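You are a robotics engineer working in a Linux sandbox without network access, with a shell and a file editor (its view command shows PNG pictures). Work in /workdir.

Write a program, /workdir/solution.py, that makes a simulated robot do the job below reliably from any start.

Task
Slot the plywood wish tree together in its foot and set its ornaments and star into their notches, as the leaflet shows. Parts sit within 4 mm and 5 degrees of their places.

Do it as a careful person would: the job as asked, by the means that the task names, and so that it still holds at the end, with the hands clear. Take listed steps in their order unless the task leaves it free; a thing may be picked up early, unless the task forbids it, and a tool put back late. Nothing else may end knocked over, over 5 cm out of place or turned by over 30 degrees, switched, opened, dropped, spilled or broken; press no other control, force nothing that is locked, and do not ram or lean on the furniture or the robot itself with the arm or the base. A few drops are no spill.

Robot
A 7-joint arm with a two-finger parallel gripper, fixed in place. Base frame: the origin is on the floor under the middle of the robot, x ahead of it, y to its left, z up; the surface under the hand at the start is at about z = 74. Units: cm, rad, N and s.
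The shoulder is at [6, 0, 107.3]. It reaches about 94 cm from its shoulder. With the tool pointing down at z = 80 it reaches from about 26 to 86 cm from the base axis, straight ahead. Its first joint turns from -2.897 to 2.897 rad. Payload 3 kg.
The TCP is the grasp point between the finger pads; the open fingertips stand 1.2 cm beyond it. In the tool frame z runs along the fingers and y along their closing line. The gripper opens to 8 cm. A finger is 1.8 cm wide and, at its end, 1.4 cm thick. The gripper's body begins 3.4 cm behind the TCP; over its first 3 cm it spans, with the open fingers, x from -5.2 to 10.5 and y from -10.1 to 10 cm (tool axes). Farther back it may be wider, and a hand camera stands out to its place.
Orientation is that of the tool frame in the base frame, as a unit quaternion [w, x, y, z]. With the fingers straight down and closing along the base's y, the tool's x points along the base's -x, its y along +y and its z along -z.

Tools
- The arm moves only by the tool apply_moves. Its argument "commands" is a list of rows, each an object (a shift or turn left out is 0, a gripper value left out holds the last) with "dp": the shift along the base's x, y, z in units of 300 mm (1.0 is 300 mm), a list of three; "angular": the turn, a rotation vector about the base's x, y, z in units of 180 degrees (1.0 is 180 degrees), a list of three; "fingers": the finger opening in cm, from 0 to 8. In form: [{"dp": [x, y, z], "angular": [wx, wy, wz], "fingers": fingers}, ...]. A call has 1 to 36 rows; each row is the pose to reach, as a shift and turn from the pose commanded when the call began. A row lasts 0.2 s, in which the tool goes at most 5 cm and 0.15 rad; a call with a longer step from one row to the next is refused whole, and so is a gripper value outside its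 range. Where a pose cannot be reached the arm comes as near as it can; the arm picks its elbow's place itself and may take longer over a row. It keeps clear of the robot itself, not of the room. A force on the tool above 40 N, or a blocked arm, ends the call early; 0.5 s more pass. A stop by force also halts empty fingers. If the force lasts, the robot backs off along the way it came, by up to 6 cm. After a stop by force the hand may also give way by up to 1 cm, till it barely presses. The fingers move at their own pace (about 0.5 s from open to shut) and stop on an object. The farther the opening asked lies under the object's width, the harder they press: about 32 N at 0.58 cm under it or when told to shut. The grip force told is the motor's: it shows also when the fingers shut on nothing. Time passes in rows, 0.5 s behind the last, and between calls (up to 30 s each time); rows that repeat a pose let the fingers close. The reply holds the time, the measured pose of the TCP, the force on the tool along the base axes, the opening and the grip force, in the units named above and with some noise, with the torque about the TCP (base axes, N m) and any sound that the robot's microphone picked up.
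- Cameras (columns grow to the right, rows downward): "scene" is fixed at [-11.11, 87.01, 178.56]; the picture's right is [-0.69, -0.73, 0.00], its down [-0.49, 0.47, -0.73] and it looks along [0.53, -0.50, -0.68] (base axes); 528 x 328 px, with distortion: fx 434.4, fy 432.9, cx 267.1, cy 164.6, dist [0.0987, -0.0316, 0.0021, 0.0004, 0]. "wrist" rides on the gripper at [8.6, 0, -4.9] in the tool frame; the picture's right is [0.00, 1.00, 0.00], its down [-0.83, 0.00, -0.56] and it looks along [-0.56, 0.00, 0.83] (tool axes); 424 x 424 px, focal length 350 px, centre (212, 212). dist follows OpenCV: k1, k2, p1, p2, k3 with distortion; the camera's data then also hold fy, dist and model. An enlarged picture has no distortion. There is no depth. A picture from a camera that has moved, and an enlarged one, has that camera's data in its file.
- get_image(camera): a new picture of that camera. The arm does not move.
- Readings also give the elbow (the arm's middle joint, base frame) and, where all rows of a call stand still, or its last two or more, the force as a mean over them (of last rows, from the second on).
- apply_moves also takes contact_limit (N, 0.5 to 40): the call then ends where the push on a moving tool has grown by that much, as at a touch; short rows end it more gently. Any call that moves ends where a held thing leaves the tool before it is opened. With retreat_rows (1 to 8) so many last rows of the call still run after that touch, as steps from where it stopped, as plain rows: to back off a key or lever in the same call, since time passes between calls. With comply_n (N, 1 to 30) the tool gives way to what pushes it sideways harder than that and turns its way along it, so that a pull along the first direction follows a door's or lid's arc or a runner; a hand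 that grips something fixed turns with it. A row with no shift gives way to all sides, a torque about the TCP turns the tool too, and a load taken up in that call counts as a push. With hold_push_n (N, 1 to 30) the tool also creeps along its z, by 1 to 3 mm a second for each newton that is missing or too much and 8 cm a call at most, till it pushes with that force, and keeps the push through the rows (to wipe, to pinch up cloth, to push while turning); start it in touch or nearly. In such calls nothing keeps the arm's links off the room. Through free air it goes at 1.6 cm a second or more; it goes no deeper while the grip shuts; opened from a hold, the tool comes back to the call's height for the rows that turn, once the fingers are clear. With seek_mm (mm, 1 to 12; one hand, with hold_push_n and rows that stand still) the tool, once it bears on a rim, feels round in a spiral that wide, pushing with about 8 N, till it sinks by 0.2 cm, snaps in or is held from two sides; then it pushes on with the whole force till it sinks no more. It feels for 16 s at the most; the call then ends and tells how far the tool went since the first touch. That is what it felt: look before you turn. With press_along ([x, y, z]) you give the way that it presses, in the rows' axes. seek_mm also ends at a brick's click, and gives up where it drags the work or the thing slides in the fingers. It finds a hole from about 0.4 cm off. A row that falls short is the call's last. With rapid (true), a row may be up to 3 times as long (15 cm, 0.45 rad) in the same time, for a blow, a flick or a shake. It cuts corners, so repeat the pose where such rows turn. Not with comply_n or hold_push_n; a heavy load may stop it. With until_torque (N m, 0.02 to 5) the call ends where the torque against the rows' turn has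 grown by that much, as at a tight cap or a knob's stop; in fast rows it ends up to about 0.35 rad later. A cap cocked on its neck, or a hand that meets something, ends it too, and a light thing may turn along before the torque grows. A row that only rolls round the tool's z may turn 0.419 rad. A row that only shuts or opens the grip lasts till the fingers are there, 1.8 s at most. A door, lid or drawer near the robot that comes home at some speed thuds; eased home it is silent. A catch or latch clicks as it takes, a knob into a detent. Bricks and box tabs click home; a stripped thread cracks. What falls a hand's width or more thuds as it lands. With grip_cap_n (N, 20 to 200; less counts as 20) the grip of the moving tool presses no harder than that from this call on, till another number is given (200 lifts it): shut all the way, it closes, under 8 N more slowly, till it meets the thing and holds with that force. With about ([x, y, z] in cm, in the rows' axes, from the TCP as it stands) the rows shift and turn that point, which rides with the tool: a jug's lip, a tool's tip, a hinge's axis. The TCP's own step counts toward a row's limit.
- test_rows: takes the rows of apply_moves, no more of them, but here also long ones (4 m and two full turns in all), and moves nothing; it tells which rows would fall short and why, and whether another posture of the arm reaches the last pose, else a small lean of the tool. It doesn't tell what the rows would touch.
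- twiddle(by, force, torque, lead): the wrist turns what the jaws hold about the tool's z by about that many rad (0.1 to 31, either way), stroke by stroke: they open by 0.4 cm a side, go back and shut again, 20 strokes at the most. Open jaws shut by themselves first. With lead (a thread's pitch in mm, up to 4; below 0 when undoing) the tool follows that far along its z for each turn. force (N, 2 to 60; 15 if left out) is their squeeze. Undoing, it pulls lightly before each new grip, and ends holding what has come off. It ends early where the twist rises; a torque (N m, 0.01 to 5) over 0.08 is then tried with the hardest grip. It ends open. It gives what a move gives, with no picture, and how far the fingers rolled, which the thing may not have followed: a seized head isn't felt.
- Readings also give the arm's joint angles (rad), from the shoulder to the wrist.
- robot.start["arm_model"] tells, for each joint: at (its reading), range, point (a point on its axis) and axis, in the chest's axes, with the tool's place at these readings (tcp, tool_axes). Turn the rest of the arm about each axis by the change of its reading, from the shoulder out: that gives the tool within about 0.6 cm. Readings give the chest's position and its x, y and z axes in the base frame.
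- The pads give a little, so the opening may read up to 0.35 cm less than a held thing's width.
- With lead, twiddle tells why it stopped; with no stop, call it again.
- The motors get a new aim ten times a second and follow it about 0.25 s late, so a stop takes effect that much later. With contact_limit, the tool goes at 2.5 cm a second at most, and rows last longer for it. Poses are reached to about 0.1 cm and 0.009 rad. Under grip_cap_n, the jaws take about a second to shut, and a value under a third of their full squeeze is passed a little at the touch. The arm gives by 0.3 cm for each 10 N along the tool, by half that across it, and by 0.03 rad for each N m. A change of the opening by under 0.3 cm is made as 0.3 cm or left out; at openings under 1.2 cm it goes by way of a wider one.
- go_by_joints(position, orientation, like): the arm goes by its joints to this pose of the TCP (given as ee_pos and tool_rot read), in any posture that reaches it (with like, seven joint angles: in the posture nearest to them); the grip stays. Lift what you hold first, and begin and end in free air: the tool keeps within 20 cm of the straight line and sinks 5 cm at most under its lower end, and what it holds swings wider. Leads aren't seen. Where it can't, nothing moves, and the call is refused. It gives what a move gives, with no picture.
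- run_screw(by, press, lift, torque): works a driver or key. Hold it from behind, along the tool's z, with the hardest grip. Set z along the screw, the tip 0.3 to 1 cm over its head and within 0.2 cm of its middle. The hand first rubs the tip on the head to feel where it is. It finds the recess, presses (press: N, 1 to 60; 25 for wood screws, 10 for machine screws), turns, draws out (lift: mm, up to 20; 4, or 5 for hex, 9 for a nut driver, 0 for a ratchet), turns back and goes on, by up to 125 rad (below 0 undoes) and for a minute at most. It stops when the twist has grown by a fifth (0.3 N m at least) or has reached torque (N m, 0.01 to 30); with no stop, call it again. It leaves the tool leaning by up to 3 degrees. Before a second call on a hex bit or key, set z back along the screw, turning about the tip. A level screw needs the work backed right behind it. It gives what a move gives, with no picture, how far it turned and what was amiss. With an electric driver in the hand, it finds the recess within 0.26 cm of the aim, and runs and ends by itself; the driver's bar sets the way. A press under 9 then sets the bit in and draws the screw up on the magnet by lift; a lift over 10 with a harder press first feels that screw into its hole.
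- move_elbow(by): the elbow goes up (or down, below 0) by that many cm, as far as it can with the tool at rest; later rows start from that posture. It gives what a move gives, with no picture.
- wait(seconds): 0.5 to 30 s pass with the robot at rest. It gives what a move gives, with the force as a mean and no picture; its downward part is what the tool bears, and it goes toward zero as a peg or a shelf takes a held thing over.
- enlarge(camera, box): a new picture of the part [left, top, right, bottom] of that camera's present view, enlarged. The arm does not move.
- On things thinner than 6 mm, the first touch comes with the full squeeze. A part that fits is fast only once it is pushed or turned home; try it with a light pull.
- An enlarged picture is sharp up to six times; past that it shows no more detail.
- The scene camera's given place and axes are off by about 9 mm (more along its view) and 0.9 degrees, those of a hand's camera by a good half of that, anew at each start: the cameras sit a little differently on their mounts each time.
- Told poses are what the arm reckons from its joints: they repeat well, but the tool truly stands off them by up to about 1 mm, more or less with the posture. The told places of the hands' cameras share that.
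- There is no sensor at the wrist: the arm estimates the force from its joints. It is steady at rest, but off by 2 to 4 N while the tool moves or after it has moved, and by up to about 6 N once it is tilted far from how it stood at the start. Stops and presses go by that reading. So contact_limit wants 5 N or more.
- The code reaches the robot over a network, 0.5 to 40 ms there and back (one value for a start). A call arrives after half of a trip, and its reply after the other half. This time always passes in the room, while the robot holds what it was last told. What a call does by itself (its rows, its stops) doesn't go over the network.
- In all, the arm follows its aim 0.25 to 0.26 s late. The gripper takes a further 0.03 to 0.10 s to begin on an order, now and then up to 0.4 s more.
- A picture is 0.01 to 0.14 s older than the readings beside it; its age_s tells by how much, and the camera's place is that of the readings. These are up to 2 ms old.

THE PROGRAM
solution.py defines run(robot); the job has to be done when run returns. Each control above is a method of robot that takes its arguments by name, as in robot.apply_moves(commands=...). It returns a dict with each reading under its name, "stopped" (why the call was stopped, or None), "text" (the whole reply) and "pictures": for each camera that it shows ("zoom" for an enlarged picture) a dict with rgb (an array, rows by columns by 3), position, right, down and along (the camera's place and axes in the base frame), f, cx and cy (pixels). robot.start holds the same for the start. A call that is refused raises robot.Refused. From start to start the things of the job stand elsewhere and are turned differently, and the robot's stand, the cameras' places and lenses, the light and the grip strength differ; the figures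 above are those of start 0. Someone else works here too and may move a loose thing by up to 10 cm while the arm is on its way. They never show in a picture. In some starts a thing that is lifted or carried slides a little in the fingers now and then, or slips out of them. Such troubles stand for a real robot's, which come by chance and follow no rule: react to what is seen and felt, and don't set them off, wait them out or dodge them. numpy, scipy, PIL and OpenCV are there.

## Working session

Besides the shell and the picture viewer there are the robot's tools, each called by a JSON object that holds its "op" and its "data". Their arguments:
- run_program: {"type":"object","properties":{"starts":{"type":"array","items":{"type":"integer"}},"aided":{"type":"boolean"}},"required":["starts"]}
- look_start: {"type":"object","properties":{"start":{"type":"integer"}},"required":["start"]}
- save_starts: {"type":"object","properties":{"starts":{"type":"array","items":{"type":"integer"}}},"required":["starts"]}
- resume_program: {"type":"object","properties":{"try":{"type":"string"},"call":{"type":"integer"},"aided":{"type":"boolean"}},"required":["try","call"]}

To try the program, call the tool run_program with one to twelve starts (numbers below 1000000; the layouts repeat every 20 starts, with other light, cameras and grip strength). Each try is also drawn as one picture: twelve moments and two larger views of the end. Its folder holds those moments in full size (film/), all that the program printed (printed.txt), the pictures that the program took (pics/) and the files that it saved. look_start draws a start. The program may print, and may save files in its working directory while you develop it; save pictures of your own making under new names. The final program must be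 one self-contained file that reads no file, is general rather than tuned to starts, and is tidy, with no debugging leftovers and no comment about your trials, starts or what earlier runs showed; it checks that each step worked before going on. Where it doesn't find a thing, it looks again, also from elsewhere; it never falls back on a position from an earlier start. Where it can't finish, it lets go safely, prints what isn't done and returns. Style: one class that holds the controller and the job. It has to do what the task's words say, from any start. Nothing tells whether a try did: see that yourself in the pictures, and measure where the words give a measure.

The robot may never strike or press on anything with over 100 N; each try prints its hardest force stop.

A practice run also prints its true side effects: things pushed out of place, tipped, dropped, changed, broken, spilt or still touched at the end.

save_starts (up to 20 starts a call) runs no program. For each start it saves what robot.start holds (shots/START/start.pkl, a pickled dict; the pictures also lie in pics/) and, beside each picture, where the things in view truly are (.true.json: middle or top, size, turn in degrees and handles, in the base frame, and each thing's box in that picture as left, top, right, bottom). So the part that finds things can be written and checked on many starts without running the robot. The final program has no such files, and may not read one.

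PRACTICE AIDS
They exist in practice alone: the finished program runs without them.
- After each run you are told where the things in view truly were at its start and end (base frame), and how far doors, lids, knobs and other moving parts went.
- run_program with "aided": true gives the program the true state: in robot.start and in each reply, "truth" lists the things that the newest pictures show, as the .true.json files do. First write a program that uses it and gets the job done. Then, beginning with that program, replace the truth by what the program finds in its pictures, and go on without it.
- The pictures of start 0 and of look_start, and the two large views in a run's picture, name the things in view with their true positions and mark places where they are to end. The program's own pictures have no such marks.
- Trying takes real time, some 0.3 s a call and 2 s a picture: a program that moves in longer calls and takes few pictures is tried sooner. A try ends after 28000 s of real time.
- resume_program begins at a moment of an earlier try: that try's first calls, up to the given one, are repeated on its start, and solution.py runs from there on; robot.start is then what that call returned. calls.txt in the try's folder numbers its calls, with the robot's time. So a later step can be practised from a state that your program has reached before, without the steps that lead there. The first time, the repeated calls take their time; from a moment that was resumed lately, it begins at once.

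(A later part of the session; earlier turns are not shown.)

{"op": "run_program", "data": {"starts": [101,104,106,109,112,113,114,115,116,117,118,119]}}

```text
start 101: the program ran to its end; ended at 776 s after 568 calls; force stops 0; side effects: none; picture: runs/020_start101/film.png
truly, at the start (base frame, cm): tree foot middle [52.7, 23.5, 75.3], turned 82.0 degrees; light green tree panel middle [72.8, 50.9, 83.1], turned -116.0 degrees; dark green tree panel middle [65.9, 8.3, 84.9], turned -88.0 degrees; ball ornament middle [59.7, 56.3, 76.9], turned -94.0 degrees; bell ornament middle [59.3, 49.7, 76.9], turned -94.0 degrees; parcel ornament middle [58.9, 43.2, 76.9], turned -94.0 degrees; parcel ornament middle [55.1, 9.3, 76.9], turned -99.0 degrees; star ornament middle [54.1, 2.7, 77.4], turned -99.0 degrees; ball ornament middle [53.0, -3.8, 76.9], turned -99.0 degrees; bell ornament middle [52.0, -10.3, 76.9], turned -99.0 degrees; ornament holder middle [53.6, -0.5, 74.8], turned -99.0 degrees; panel holder middle [65.9, 8.3, 75.2], turned -88.0 degrees
truly, at the end (base frame, cm): tree foot middle [52.3, 23.6, 75.3], turned 79.0 degrees; light green tree panel middle [52.3, 23.7, 83.3], turned -101.0 degrees; dark green tree panel middle [52.3, 23.6, 85.1], turned -11.0 degrees; ball ornament middle [50.5, 14.7, 80.5], turned -11.0 degrees; bell ornament middle [61.4, 21.9, 80.5], turned 79.0 degrees; parcel ornament middle [53.4, 29.1, 86.2], turned 169.0 degrees; parcel ornament middle [51.3, 18.2, 86.2], turned 170.0 degrees; star ornament middle [52.4, 23.6, 94.9], turned -101.0 degrees; ball ornament middle [54.1, 32.7, 80.5], turned 169.0 degrees; bell ornament middle [43.3, 25.3, 80.5], turned -100.0 degrees
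the tree is finished
filled li da be be ba ba pa pa st

start 104: the program ran to its end; ended at 351 s after 275 calls; force stops 0; side effects: none; picture: runs/020_start104/film.png
truly, at the start (base frame, cm): tree foot middle [42.1, 67.0, 75.3], turned 37.0 degrees; light green tree panel middle [29.0, 85.0, 83.1], turned -56.0 degrees; dark green tree panel middle [57.7, 44.8, 84.9], turned -50.0 degrees; ball ornament middle [12.9, 67.3, 76.9], turned -41.0 degrees; bell ornament middle [17.9, 63.0, 76.9], turned -41.0 degrees; parcel ornament middle [22.9, 58.7, 76.9], turned -41.0 degrees; parcel ornament middle [35.7, 42.9, 76.9], turned -64.0 degrees; star ornament middle [38.6, 37.0, 77.4], turned -64.0 degrees; ball ornament middle [41.5, 31.0, 76.9], turned -64.0 degrees; bell ornament middle [44.3, 25.1, 76.9], turned -64.0 degrees; ornament holder middle [17.9, 63.0, 74.8], turned -41.0 degrees; ornament holder middle [40.0, 34.0, 74.8], turned -64.0 degrees
truly, at the end (base frame, cm): tree foot middle [42.1, 67.0, 75.3], turned 37.0 degrees; light green tree panel middle [43.0, 68.6, 76.9], turned 16.0 degrees; dark green tree panel middle [57.7, 44.8, 84.9], turned -50.0 degrees; ball ornament middle [12.9, 67.3, 76.9], turned -41.0 degrees; bell ornament middle [17.9, 63.0, 76.9], turned -41.0 degrees; parcel ornament middle [22.9, 58.7, 76.9], turned -41.0 degrees; parcel ornament middle [35.7, 42.9, 76.9], turned -64.0 degrees; star ornament middle [38.6, 37.0, 77.4], turned -64.0 degrees; ball ornament middle [41.5, 31.0, 76.9], turned -64.0 degrees; bell ornament middle [44.3, 25.1, 76.9], turned -64.0 degrees
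setback: the light does not go in
setback: the light slipped out of the fingers
setback: the tree is not to be found
setback: the tree is not to be found
setback: the tree is not to be found
setback: the tree is not to be found
not done: light, dark, bell, bell, ball, ball, parcel, parcel, star
filled -- -- -- -- -- -- -- -- --

start 106: the program ran to its end; ended at 613 s after 480 calls; force stops 0; side effects: none; picture: runs/020_start106/film.png
truly, at the start (base frame, cm): tree foot middle [50.4, 25.8, 75.3], turned -174.0 degrees; light green tree panel middle [66.3, 49.3, 83.1], turned -107.0 degrees; dark green tree panel middle [63.9, 4.2, 84.9], turned -75.0 degrees; ball ornament middle [54.9, 52.7, 76.9], turned -98.0 degrees; bell ornament middle [53.9, 46.2, 76.9], turned -98.0 degrees; parcel ornament middle [52.9, 39.7, 76.9], turned -98.0 degrees; parcel ornament middle [47.8, 10.3, 76.9], turned -94.0 degrees; star ornament middle [47.3, 3.7, 77.4], turned -94.0 degrees; ball ornament middle [46.8, -2.8, 76.9], turned -94.0 degrees; bell ornament middle [46.3, -9.4, 76.9], turned -94.0 degrees; ornament holder middle [47.1, 0.4, 74.8], turned -94.0 degrees; panel holder middle [63.9, 4.2, 75.2], turned -75.0 degrees
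truly, at the end (base frame, cm): tree foot middle [50.4, 25.9, 75.3], turned 143.0 degrees; light green tree panel middle [50.4, 25.9, 83.3], turned -37.0 degrees; dark green tree panel middle [50.5, 25.9, 85.1], turned -127.0 degrees; ball ornament middle [57.8, 20.4, 80.5], turned 53.0 degrees; bell ornament middle [56.0, 33.3, 80.5], turned 143.0 degrees; parcel ornament middle [54.9, 22.6, 86.2], turned 53.0 degrees; parcel ornament middle [45.9, 29.3, 86.2], turned 53.0 degrees; star ornament middle [50.5, 26.0, 94.9], turned -37.0 degrees; ball ornament middle [43.1, 31.4, 80.5], turned -127.0 degrees; bell ornament middle [44.9, 18.6, 80.5], turned -37.0 degrees
setback: the arm fell short of its pose
the tree is finished
filled li da be be ba ba pa pa st

start 109: the program ran to its end; ended at 814 s after 611 calls; force stops 0; side effects: none; picture: runs/020_start109/film.png
truly, at the start (base frame, cm): tree foot middle [45.6, 65.6, 75.3], turned -35.0 degrees; light green tree panel middle [32.9, 82.9, 83.1], turned -58.0 degrees; dark green tree panel middle [65.8, 47.0, 84.9], turned -69.0 degrees; ball ornament middle [18.3, 73.1, 76.9], turned -53.0 degrees; bell ornament middle [22.4, 67.9, 76.9], turned -53.0 degrees; parcel ornament middle [26.4, 62.6, 76.9], turned -53.0 degrees; parcel ornament middle [36.1, 44.8, 76.9], turned -44.0 degrees; star ornament middle [40.8, 40.2, 77.4], turned -44.0 degrees; ball ornament middle [45.6, 35.6, 76.9], turned -44.0 degrees; bell ornament middle [50.4, 31.0, 76.9], turned -44.0 degrees; ornament holder middle [43.2, 37.9, 74.8], turned -44.0 degrees; panel holder middle [65.8, 47.0, 75.2], turned -69.0 degrees
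truly, at the end (base frame, cm): tree foot middle [46.0, 65.2, 75.3], turned -21.0 degrees; light green tree panel middle [46.0, 65.2, 83.3], turned -21.0 degrees; dark green tree panel middle [46.0, 65.2, 85.2], turned 70.0 degrees; ball ornament middle [54.6, 61.8, 80.5], turned 69.0 degrees; bell ornament middle [49.2, 73.9, 80.6], turned 159.0 degrees; parcel ornament middle [51.2, 63.1, 86.2], turned 69.0 degrees; parcel ornament middle [40.9, 67.2, 86.2], turned 68.0 degrees; star ornament middle [46.1, 65.2, 94.9], turned -21.0 degrees; ball ornament middle [37.5, 68.5, 80.5], turned -111.0 degrees; bell ornament middle [42.8, 56.6, 80.6], turned -21.0 degrees
setback: the ball cannot be set in as it is held
the tree is finished
filled li da be be ba ba pa pa st

start 112: the program ran to its end; ended at 649 s after 510 calls; force stops 0; side effects: none; picture: runs/020_start112/film.png
truly, at the start (base frame, cm): tree foot middle [43.9, 67.3, 75.3], turned 10.0 degrees; light green tree panel middle [25.2, 85.3, 83.1], turned -20.0 degrees; dark green tree panel middle [54.9, 48.0, 84.9], turned -66.0 degrees; ball ornament middle [20.8, 65.5, 76.9], turned -33.0 degrees; bell ornament middle [26.3, 61.9, 76.9], turned -33.0 degrees; parcel ornament middle [31.9, 58.3, 76.9], turned -33.0 degrees; parcel ornament middle [42.0, 44.8, 76.9], turned -64.0 degrees; star ornament middle [44.9, 38.8, 77.4], turned -64.0 degrees; ball ornament middle [47.8, 32.9, 76.9], turned -64.0 degrees; bell ornament middle [50.8, 27.0, 76.9], turned -64.0 degrees; ornament holder middle [46.4, 35.9, 74.8], turned -64.0 degrees; panel holder middle [54.9, 48.0, 75.2], turned -66.0 degrees
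truly, at the end (base frame, cm): tree foot middle [43.8, 67.2, 75.3], turned 139.0 degrees; light green tree panel middle [43.7, 67.2, 83.3], turned 139.0 degrees; dark green tree panel middle [43.8, 67.3, 85.2], turned 49.0 degrees; ball ornament middle [36.7, 73.3, 80.5], turned -131.0 degrees; bell ornament middle [37.7, 60.3, 80.6], turned -41.0 degrees; parcel ornament middle [39.5, 70.9, 86.2], turned -131.0 degrees; parcel ornament middle [47.9, 63.6, 86.2], turned 49.0 degrees; star ornament middle [43.7, 67.3, 94.9], turned -41.0 degrees; ball ornament middle [50.7, 61.3, 80.5], turned 49.0 degrees; bell ornament middle [49.9, 74.2, 80.6], turned 139.0 degrees
the tree is finished
filled li da be be ba ba pa pa st

start 113: the program ran to its end; ended at 1009 s after 783 calls; force stops 0; side effects: none; picture: runs/020_start113/film.png
truly, at the start (base frame, cm): tree foot middle [73.1, 20.6, 75.3], turned -150.0 degrees; light green tree panel middle [68.7, 49.9, 83.1], turned -101.0 degrees; dark green tree panel middle [67.2, -3.9, 84.9], turned -80.0 degrees; ball ornament middle [57.1, 50.9, 76.9], turned -103.0 degrees; bell ornament middle [55.6, 44.5, 76.9], turned -103.0 degrees; parcel ornament middle [54.2, 38.0, 76.9], turned -103.0 degrees; parcel ornament middle [51.4, 19.3, 76.9], turned -118.0 degrees; star ornament middle [48.3, 13.5, 77.4], turned -118.0 degrees; ball ornament middle [45.1, 7.7, 76.9], turned -118.0 degrees; bell ornament middle [42.0, 1.9, 76.9], turned -118.0 degrees; ornament holder middle [46.7, 10.6, 74.8], turned -118.0 degrees; panel holder middle [67.2, -3.9, 75.2], turned -80.0 degrees
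truly, at the end (base frame, cm): tree foot middle [73.6, 20.5, 75.3], turned 107.0 degrees; light green tree panel middle [73.6, 20.5, 83.3], turned -73.0 degrees; dark green tree panel middle [73.6, 20.5, 85.1], turned -163.0 degrees; ball ornament middle [70.9, 29.2, 80.5], turned -163.0 degrees; bell ornament middle [64.7, 17.9, 80.5], turned 107.0 degrees; parcel ornament middle [75.2, 15.1, 86.2], turned 16.0 degrees; parcel ornament middle [72.0, 25.8, 86.2], turned -163.0 degrees; star ornament middle [73.6, 20.5, 94.9], turned -73.0 degrees; ball ornament middle [76.3, 11.7, 80.5], turned -163.0 degrees; bell ornament middle [82.4, 23.1, 80.5], turned -73.0 degrees; ornament holder middle [46.6, 10.7, 74.8], turned -119.0 degrees
setback: the bell slipped out of the fingers
setback: the bell slipped out of the fingers
setback: the parcel cannot be set in as it is held
setback: the parcel cannot be set in as it is held
the tree is finished
filled li da be be ba ba pa pa st

start 114: the program ran to its end; ended at 660 s after 501 calls; force stops 0; side effects: none; picture: runs/020_start114/film.png
truly, at the start (base frame, cm): tree foot middle [67.6, 32.1, 75.3], turned 149.0 degrees; light green tree panel middle [70.0, 57.5, 83.1], turned -101.0 degrees; dark green tree panel middle [66.3, 4.7, 84.9], turned -80.0 degrees; ball ornament middle [56.8, 62.6, 76.9], turned -82.0 degrees; bell ornament middle [57.6, 56.1, 76.9], turned -82.0 degrees; parcel ornament middle [58.5, 49.5, 76.9], turned -82.0 degrees; parcel ornament middle [53.6, 11.0, 76.9], turned -88.0 degrees; star ornament middle [53.8, 4.4, 77.4], turned -88.0 degrees; ball ornament middle [54.0, -2.2, 76.9], turned -88.0 degrees; bell ornament middle [54.3, -8.8, 76.9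], turned -88.0 degrees
truly, at the end (base frame, cm): tree foot middle [67.7, 32.2, 75.3], turned -39.0 degrees; light green tree panel middle [67.7, 32.2, 83.3], turned 141.0 degrees; dark green tree panel middle [67.7, 32.2, 85.2], turned 51.0 degrees; ball ornament middle [60.5, 37.9, 80.5], turned -129.0 degrees; bell ornament middle [61.9, 25.1, 80.5], turned -39.0 degrees; parcel ornament middle [63.3, 35.7, 86.2], turned -129.0 degrees; parcel ornament middle [72.0, 28.7, 86.2], turned -129.0 degrees; star ornament middle [67.7, 32.3, 94.9], turned -39.0 degrees; ball ornament middle [74.8, 26.5, 80.5], turned 51.0 degrees; bell ornament middle [73.5, 39.4, 80.5], turned 141.0 degrees
the tree is finished
filled li da be be ba ba pa pa st

start 115: the program ran to its end; ended at 661 s after 506 calls; force stops 0; side effects: none; picture: runs/020_start115/film.png
truly, at the start (base frame, cm): tree foot middle [75.9, 25.1, 75.3], turned 96.0 degrees; light green tree panel middle [76.0, 53.8, 83.1], turned -63.0 degrees; dark green tree panel middle [73.0, -1.6, 84.9], turned -60.0 degrees; ball ornament middle [52.5, 48.1, 76.9], turned -56.0 degrees; bell ornament middle [56.2, 42.7, 76.9], turned -56.0 degrees; parcel ornament middle [59.9, 37.2, 76.9], turned -56.0 degrees; parcel ornament middle [53.2, 17.9, 76.9], turned -109.0 degrees; star ornament middle [51.0, 11.7, 77.4], turned -109.0 degrees; ball ornament middle [48.8, 5.5, 76.9], turned -109.0 degrees; bell ornament middle [46.6, -0.8, 76.9], turned -109.0 degrees; ornament holder middle [49.9, 8.6, 74.8], turned -109.0 degrees; panel holder middle [73.0, -1.6, 75.2], turned -60.0 degrees
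truly, at the end (base frame, cm): tree foot middle [75.7, 25.4, 75.3], turned -61.0 degrees; light green tree panel middle [75.7, 25.4, 83.3], turned 118.0 degrees; dark green tree panel middle [75.7, 25.4, 85.1], turned -151.0 degrees; ball ornament middle [71.4, 33.5, 80.5], turned -152.0 degrees; bell ornament middle [83.8, 29.9, 80.5], turned 119.0 degrees; parcel ornament middle [78.3, 20.4, 86.2], turned 28.0 degrees; parcel ornament middle [73.0, 30.3, 86.2], turned 28.0 degrees; star ornament middle [75.7, 25.4, 94.9], turned -62.0 degrees; ball ornament middle [80.0, 17.3, 80.5], turned 28.0 degrees; bell ornament middle [67.6, 20.9, 80.5], turned -61.0 degrees; ornament holder middle [49.9, 8.6, 74.8], turned -109.0 degrees
the tree is finished
filled li da be be ba ba pa pa st

start 116: the program ran to its end; ended at 700 s after 516 calls; force stops 0; side effects: none; picture: runs/020_start116/film.png
truly, at the start (base frame, cm): tree foot middle [64.8, 9.6, 75.3], turned 178.0 degrees; light green tree panel middle [64.2, 41.9, 83.1], turned -122.0 degrees; dark green tree panel middle [80.8, -12.9, 84.9], turned -91.0 degrees; ball ornament middle [42.8, 34.4, 76.9], turned -97.0 degrees; bell ornament middle [42.0, 27.9, 76.9], turned -97.0 degrees; parcel ornament middle [41.1, 21.3, 76.9], turned -97.0 degrees; parcel ornament middle [51.8, 9.4, 76.9], turned -106.0 degrees; star ornament middle [50.0, 3.0, 77.4], turned -106.0 degrees; ball ornament middle [48.2, -3.3, 76.9], turned -106.0 degrees; bell ornament middle [46.4, -9.7, 76.9], turned -106.0 degrees; ornament holder middle [42.0, 27.9, 74.8], turned -97.0 degrees; ornament holder middle [49.1, -0.2, 74.8], turned -106.0 degrees; panel holder middle [64.2, 41.9, 75.2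], turned -122.0 degrees
truly, at the end (base frame, cm): tree foot middle [66.2, 9.7, 75.3], turned 18.0 degrees; light green tree panel middle [66.2, 9.7, 83.3], turned -162.0 degrees; dark green tree panel middle [66.2, 9.6, 85.1], turned 108.0 degrees; ball ornament middle [57.5, 6.8, 80.5], turned -72.0 degrees; bell ornament middle [69.1, 0.9, 80.5], turned 19.0 degrees; parcel ornament middle [71.6, 11.4, 86.2], turned -72.0 degrees; parcel ornament middle [61.0, 7.9, 86.2], turned -72.0 degrees; star ornament middle [66.3, 9.6, 94.9], turned 18.0 degrees; ball ornament middle [75.0, 12.6, 80.5], turned 108.0 degrees; bell ornament middle [63.4, 18.4, 80.5], turned -162.0 degrees; ornament holder middle [49.1, -0.2, 74.8], turned -106.0 degrees
the tree is finished
filled li da be be ba ba pa pa st

start 117: the program ran to its end; ended at 584 s after 468 calls; force stops 0; side effects: none; picture: runs/020_start117/film.png
truly, at the start (base frame, cm): tree foot middle [69.0, 28.7, 75.3], turned -86.0 degrees; light green tree panel middle [64.7, 51.1, 83.1], turned -122.0 degrees; dark green tree panel middle [68.7, -0.5, 84.9], turned -89.0 degrees; ball ornament middle [44.1, 50.2, 76.9], turned -85.0 degrees; bell ornament middle [44.6, 43.6, 76.9], turned -85.0 degrees; parcel ornament middle [45.2, 37.1, 76.9], turned -85.0 degrees; parcel ornament middle [41.9, 21.2, 76.9], turned -95.0 degrees; star ornament middle [41.3, 14.7, 77.4], turned -95.0 degrees; ball ornament middle [40.7, 8.1, 76.9], turned -95.0 degrees; bell ornament middle [40.1, 1.5, 76.9], turned -95.0 degrees; ornament holder middle [41.0, 11.4, 74.8], turned -95.0 degrees; panel holder middle [68.7, -0.5, 75.2], turned -89.0 degrees
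truly, at the end (base frame, cm): tree foot middle [69.0, 28.7, 75.3], turned -86.0 degrees; light green tree panel middle [69.0, 28.7, 83.3], turned -86.0 degrees; dark green tree panel middle [68.9, 28.7, 85.1], turned 4.0 degrees; ball ornament middle [44.1, 50.2, 76.9], turned -85.0 degrees; bell ornament middle [44.6, 43.6, 76.9], turned -85.0 degrees; parcel ornament middle [45.2, 37.1, 76.9], turned -85.0 degrees; parcel ornament middle [41.9, 21.2, 76.9], turned -95.0 degrees; star ornament middle [41.3, 14.7, 77.4], turned -95.0 degrees; ball ornament middle [40.7, 8.1, 76.9], turned -95.0 degrees; bell ornament middle [40.1, 1.5, 76.9], turned -95.0 degrees
setback: a bell is not to be found
setback: a bell is not to be found
setback: a bell is not to be found
setback: a bell is not to be found
setback: a bell is not to be found
setback: a bell is not to be found
not done: bell, bell, ball, ball, parcel, parcel, star
filled li da -- -- -- -- -- -- --

start 118: the program ran to its end; ended at 569 s after 492 calls; force stops 0; side effects: none; picture: runs/020_start118/film.png
truly, at the start (base frame, cm): tree foot middle [69.5, 14.8, 75.3], turned -179.0 degrees; light green tree panel middle [73.6, 40.6, 83.1], turned -66.0 degrees; dark green tree panel middle [78.2, -7.6, 84.9], turned -76.0 degrees; ball ornament middle [51.1, 44.4, 76.9], turned -116.0 degrees; bell ornament middle [48.3, 38.5, 76.9], turned -116.0 degrees; parcel ornament middle [45.5, 32.5, 76.9], turned -116.0 degrees; parcel ornament middle [48.2, 17.5, 76.9], turned -78.0 degrees; star ornament middle [49.6, 11.0, 77.4], turned -78.0 degrees; ball ornament middle [50.9, 4.6, 76.9], turned -78.0 degrees; bell ornament middle [52.2, -1.9, 76.9], turned -78.0 degrees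; ornament holder middle [50.2, 7.8, 74.8], turned -78.0 degrees; ornament holder middle [48.3, 38.5, 74.8], turned -116.0 degrees
truly, at the end (base frame, cm): tree foot middle [69.7, 15.0, 75.3], turned -34.0 degrees; light green tree panel middle [69.6, 15.0, 83.3], turned 147.0 degrees; dark green tree panel middle [69.7, 15.1, 85.1], turned 57.0 degrees; ball ornament middle [62.0, 20.2, 80.5], turned -124.0 degrees; bell ornament middle [64.6, 7.4, 80.5], turned -34.0 degrees; parcel ornament middle [45.4, 32.5, 76.9], turned -116.0 degrees; parcel ornament middle [48.2, 17.5, 76.9], turned -78.0 degrees; star ornament middle [49.5, 11.0, 77.4], turned -78.0 degrees; ball ornament middle [77.3, 9.9, 80.5], turned 56.0 degrees; bell ornament middle [74.7, 22.8, 80.5], turned 147.0 degrees; ornament holder middle [50.2, 7.8, 74.8], turned -78.0 degrees; panel holder middle [78.2, -7.6, 75.2], turned -76.0 degrees; ornament holder middle [48.3, 38.5, 74.8], turned -116.0 degrees
setback: the bell slipped out of the fingers
setback: the arm fell short of its pose
setback: the arm fell short of its pose
setback: the arm fell short of its pose
setback: the arm fell short of its pose
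setback: the arm fell short of its pose
setback: the arm fell short of its pose
setback: the arm fell short of its pose
setback: the arm fell short of its pose
not done: dark, bell, bell, ball, ball, parcel, parcel, star
filled li da be be ba ba -- -- --

start 119: the program ran to its end; ended at 652 s after 522 calls; force stops 0; side effects: none; picture: runs/020_start119/film.png
truly, at the start (base frame, cm): tree foot middle [71.7, 26.1, 75.3], turned 117.0 degrees; light green tree panel middle [72.2, 53.6, 83.1], turned -84.0 degrees; dark green tree panel middle [66.1, 4.0, 84.9], turned -92.0 degrees; ball ornament middle [63.4, 63.0, 76.9], turned -92.0 degrees; bell ornament middle [63.1, 56.4, 76.9], turned -92.0 degrees; parcel ornament middle [62.8, 49.8, 76.9], turned -92.0 degrees; parcel ornament middle [50.2, 22.4, 76.9], turned -86.0 degrees; star ornament middle [50.6, 15.8, 77.4], turned -86.0 degrees; ball ornament middle [51.0, 9.2, 76.9], turned -86.0 degrees; bell ornament middle [51.5, 2.6, 76.9], turned -86.0 degrees; panel holder middle [66.1, 4.0, 75.2], turned -92.0 degrees; ornament holder middle [50.8, 12.5, 74.8], turned -86.0 degrees
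truly, at the end (base frame, cm): tree foot middle [71.7, 26.6, 75.3], turned -57.0 degrees; light green tree panel middle [71.8, 26.5, 83.3], turned 124.0 degrees; dark green tree panel middle [71.8, 26.5, 85.1], turned -147.0 degrees; ball ornament middle [66.7, 34.1, 80.5], turned -146.0 degrees; bell ornament middle [64.0, 21.5, 80.5], turned -57.0 degrees; parcel ornament middle [74.9, 21.8, 86.2], turned 34.0 degrees; parcel ornament middle [68.7, 31.1, 86.2], turned -146.0 degrees; star ornament middle [71.8, 26.5, 94.9], turned -57.0 degrees; ball ornament middle [76.9, 18.9, 80.5], turned 34.0 degrees; bell ornament middle [79.4, 31.5, 80.5], turned 123.0 degrees; ornament holder middle [50.8, 12.5, 74.8], turned -86.0 degrees
the tree is finished
filled li da be be ba ba pa pa st
```

```bash
cd /workdir; ls; ls dev; wc -l dev/p*.py dev/tail.py; ls tries 2>/dev/null | tail -5; cat dev/lg.sh
```

```text
dev
pics
runs
shots
solution.py
start0
base.py
bias.py
build.sh
collect.py
core.py
ed.py
explore1.py
hand.py
layouts.pkl
lg.sh
m.png
m2.png
mont.py
off.py
p0_arm.py
p1_head.py
p2_vision.py
p3_job.py
pts.pkl
r_o3.png
r_o4.png
r_o5.png
r_o7.png
r_p1.png
r_p2.png
reach.py
rect.py
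rf.py
rf2.py
seatoff.py
sheet0.png
sheet1.png
sim.py
sinks.py
state.py
stats.py
t1.py
t2.py
t3.py
t4.py
t5.py
tail.py
vw.py
wsheet.png
z.py
  216 dev/p0_arm.py
  288 dev/p1_head.py
  247 dev/p2_vision.py
  787 dev/p3_job.py
   60 dev/tail.py
 1598 total
# usage: lg.sh run [from-time] [to-time]
awk -v a=${2:-0} -v b=${3:-99999} '$1+0>=a && $1+0<=b' /workdir/runs/$1/log.txt | grep -v "   at \|>sink\|${X:-   ok }" | sed 's/\([^ ]\)  */\1 /g; s/\[ /[/g; s/ \]/]/g' | cut -c1-${W:-120}
```

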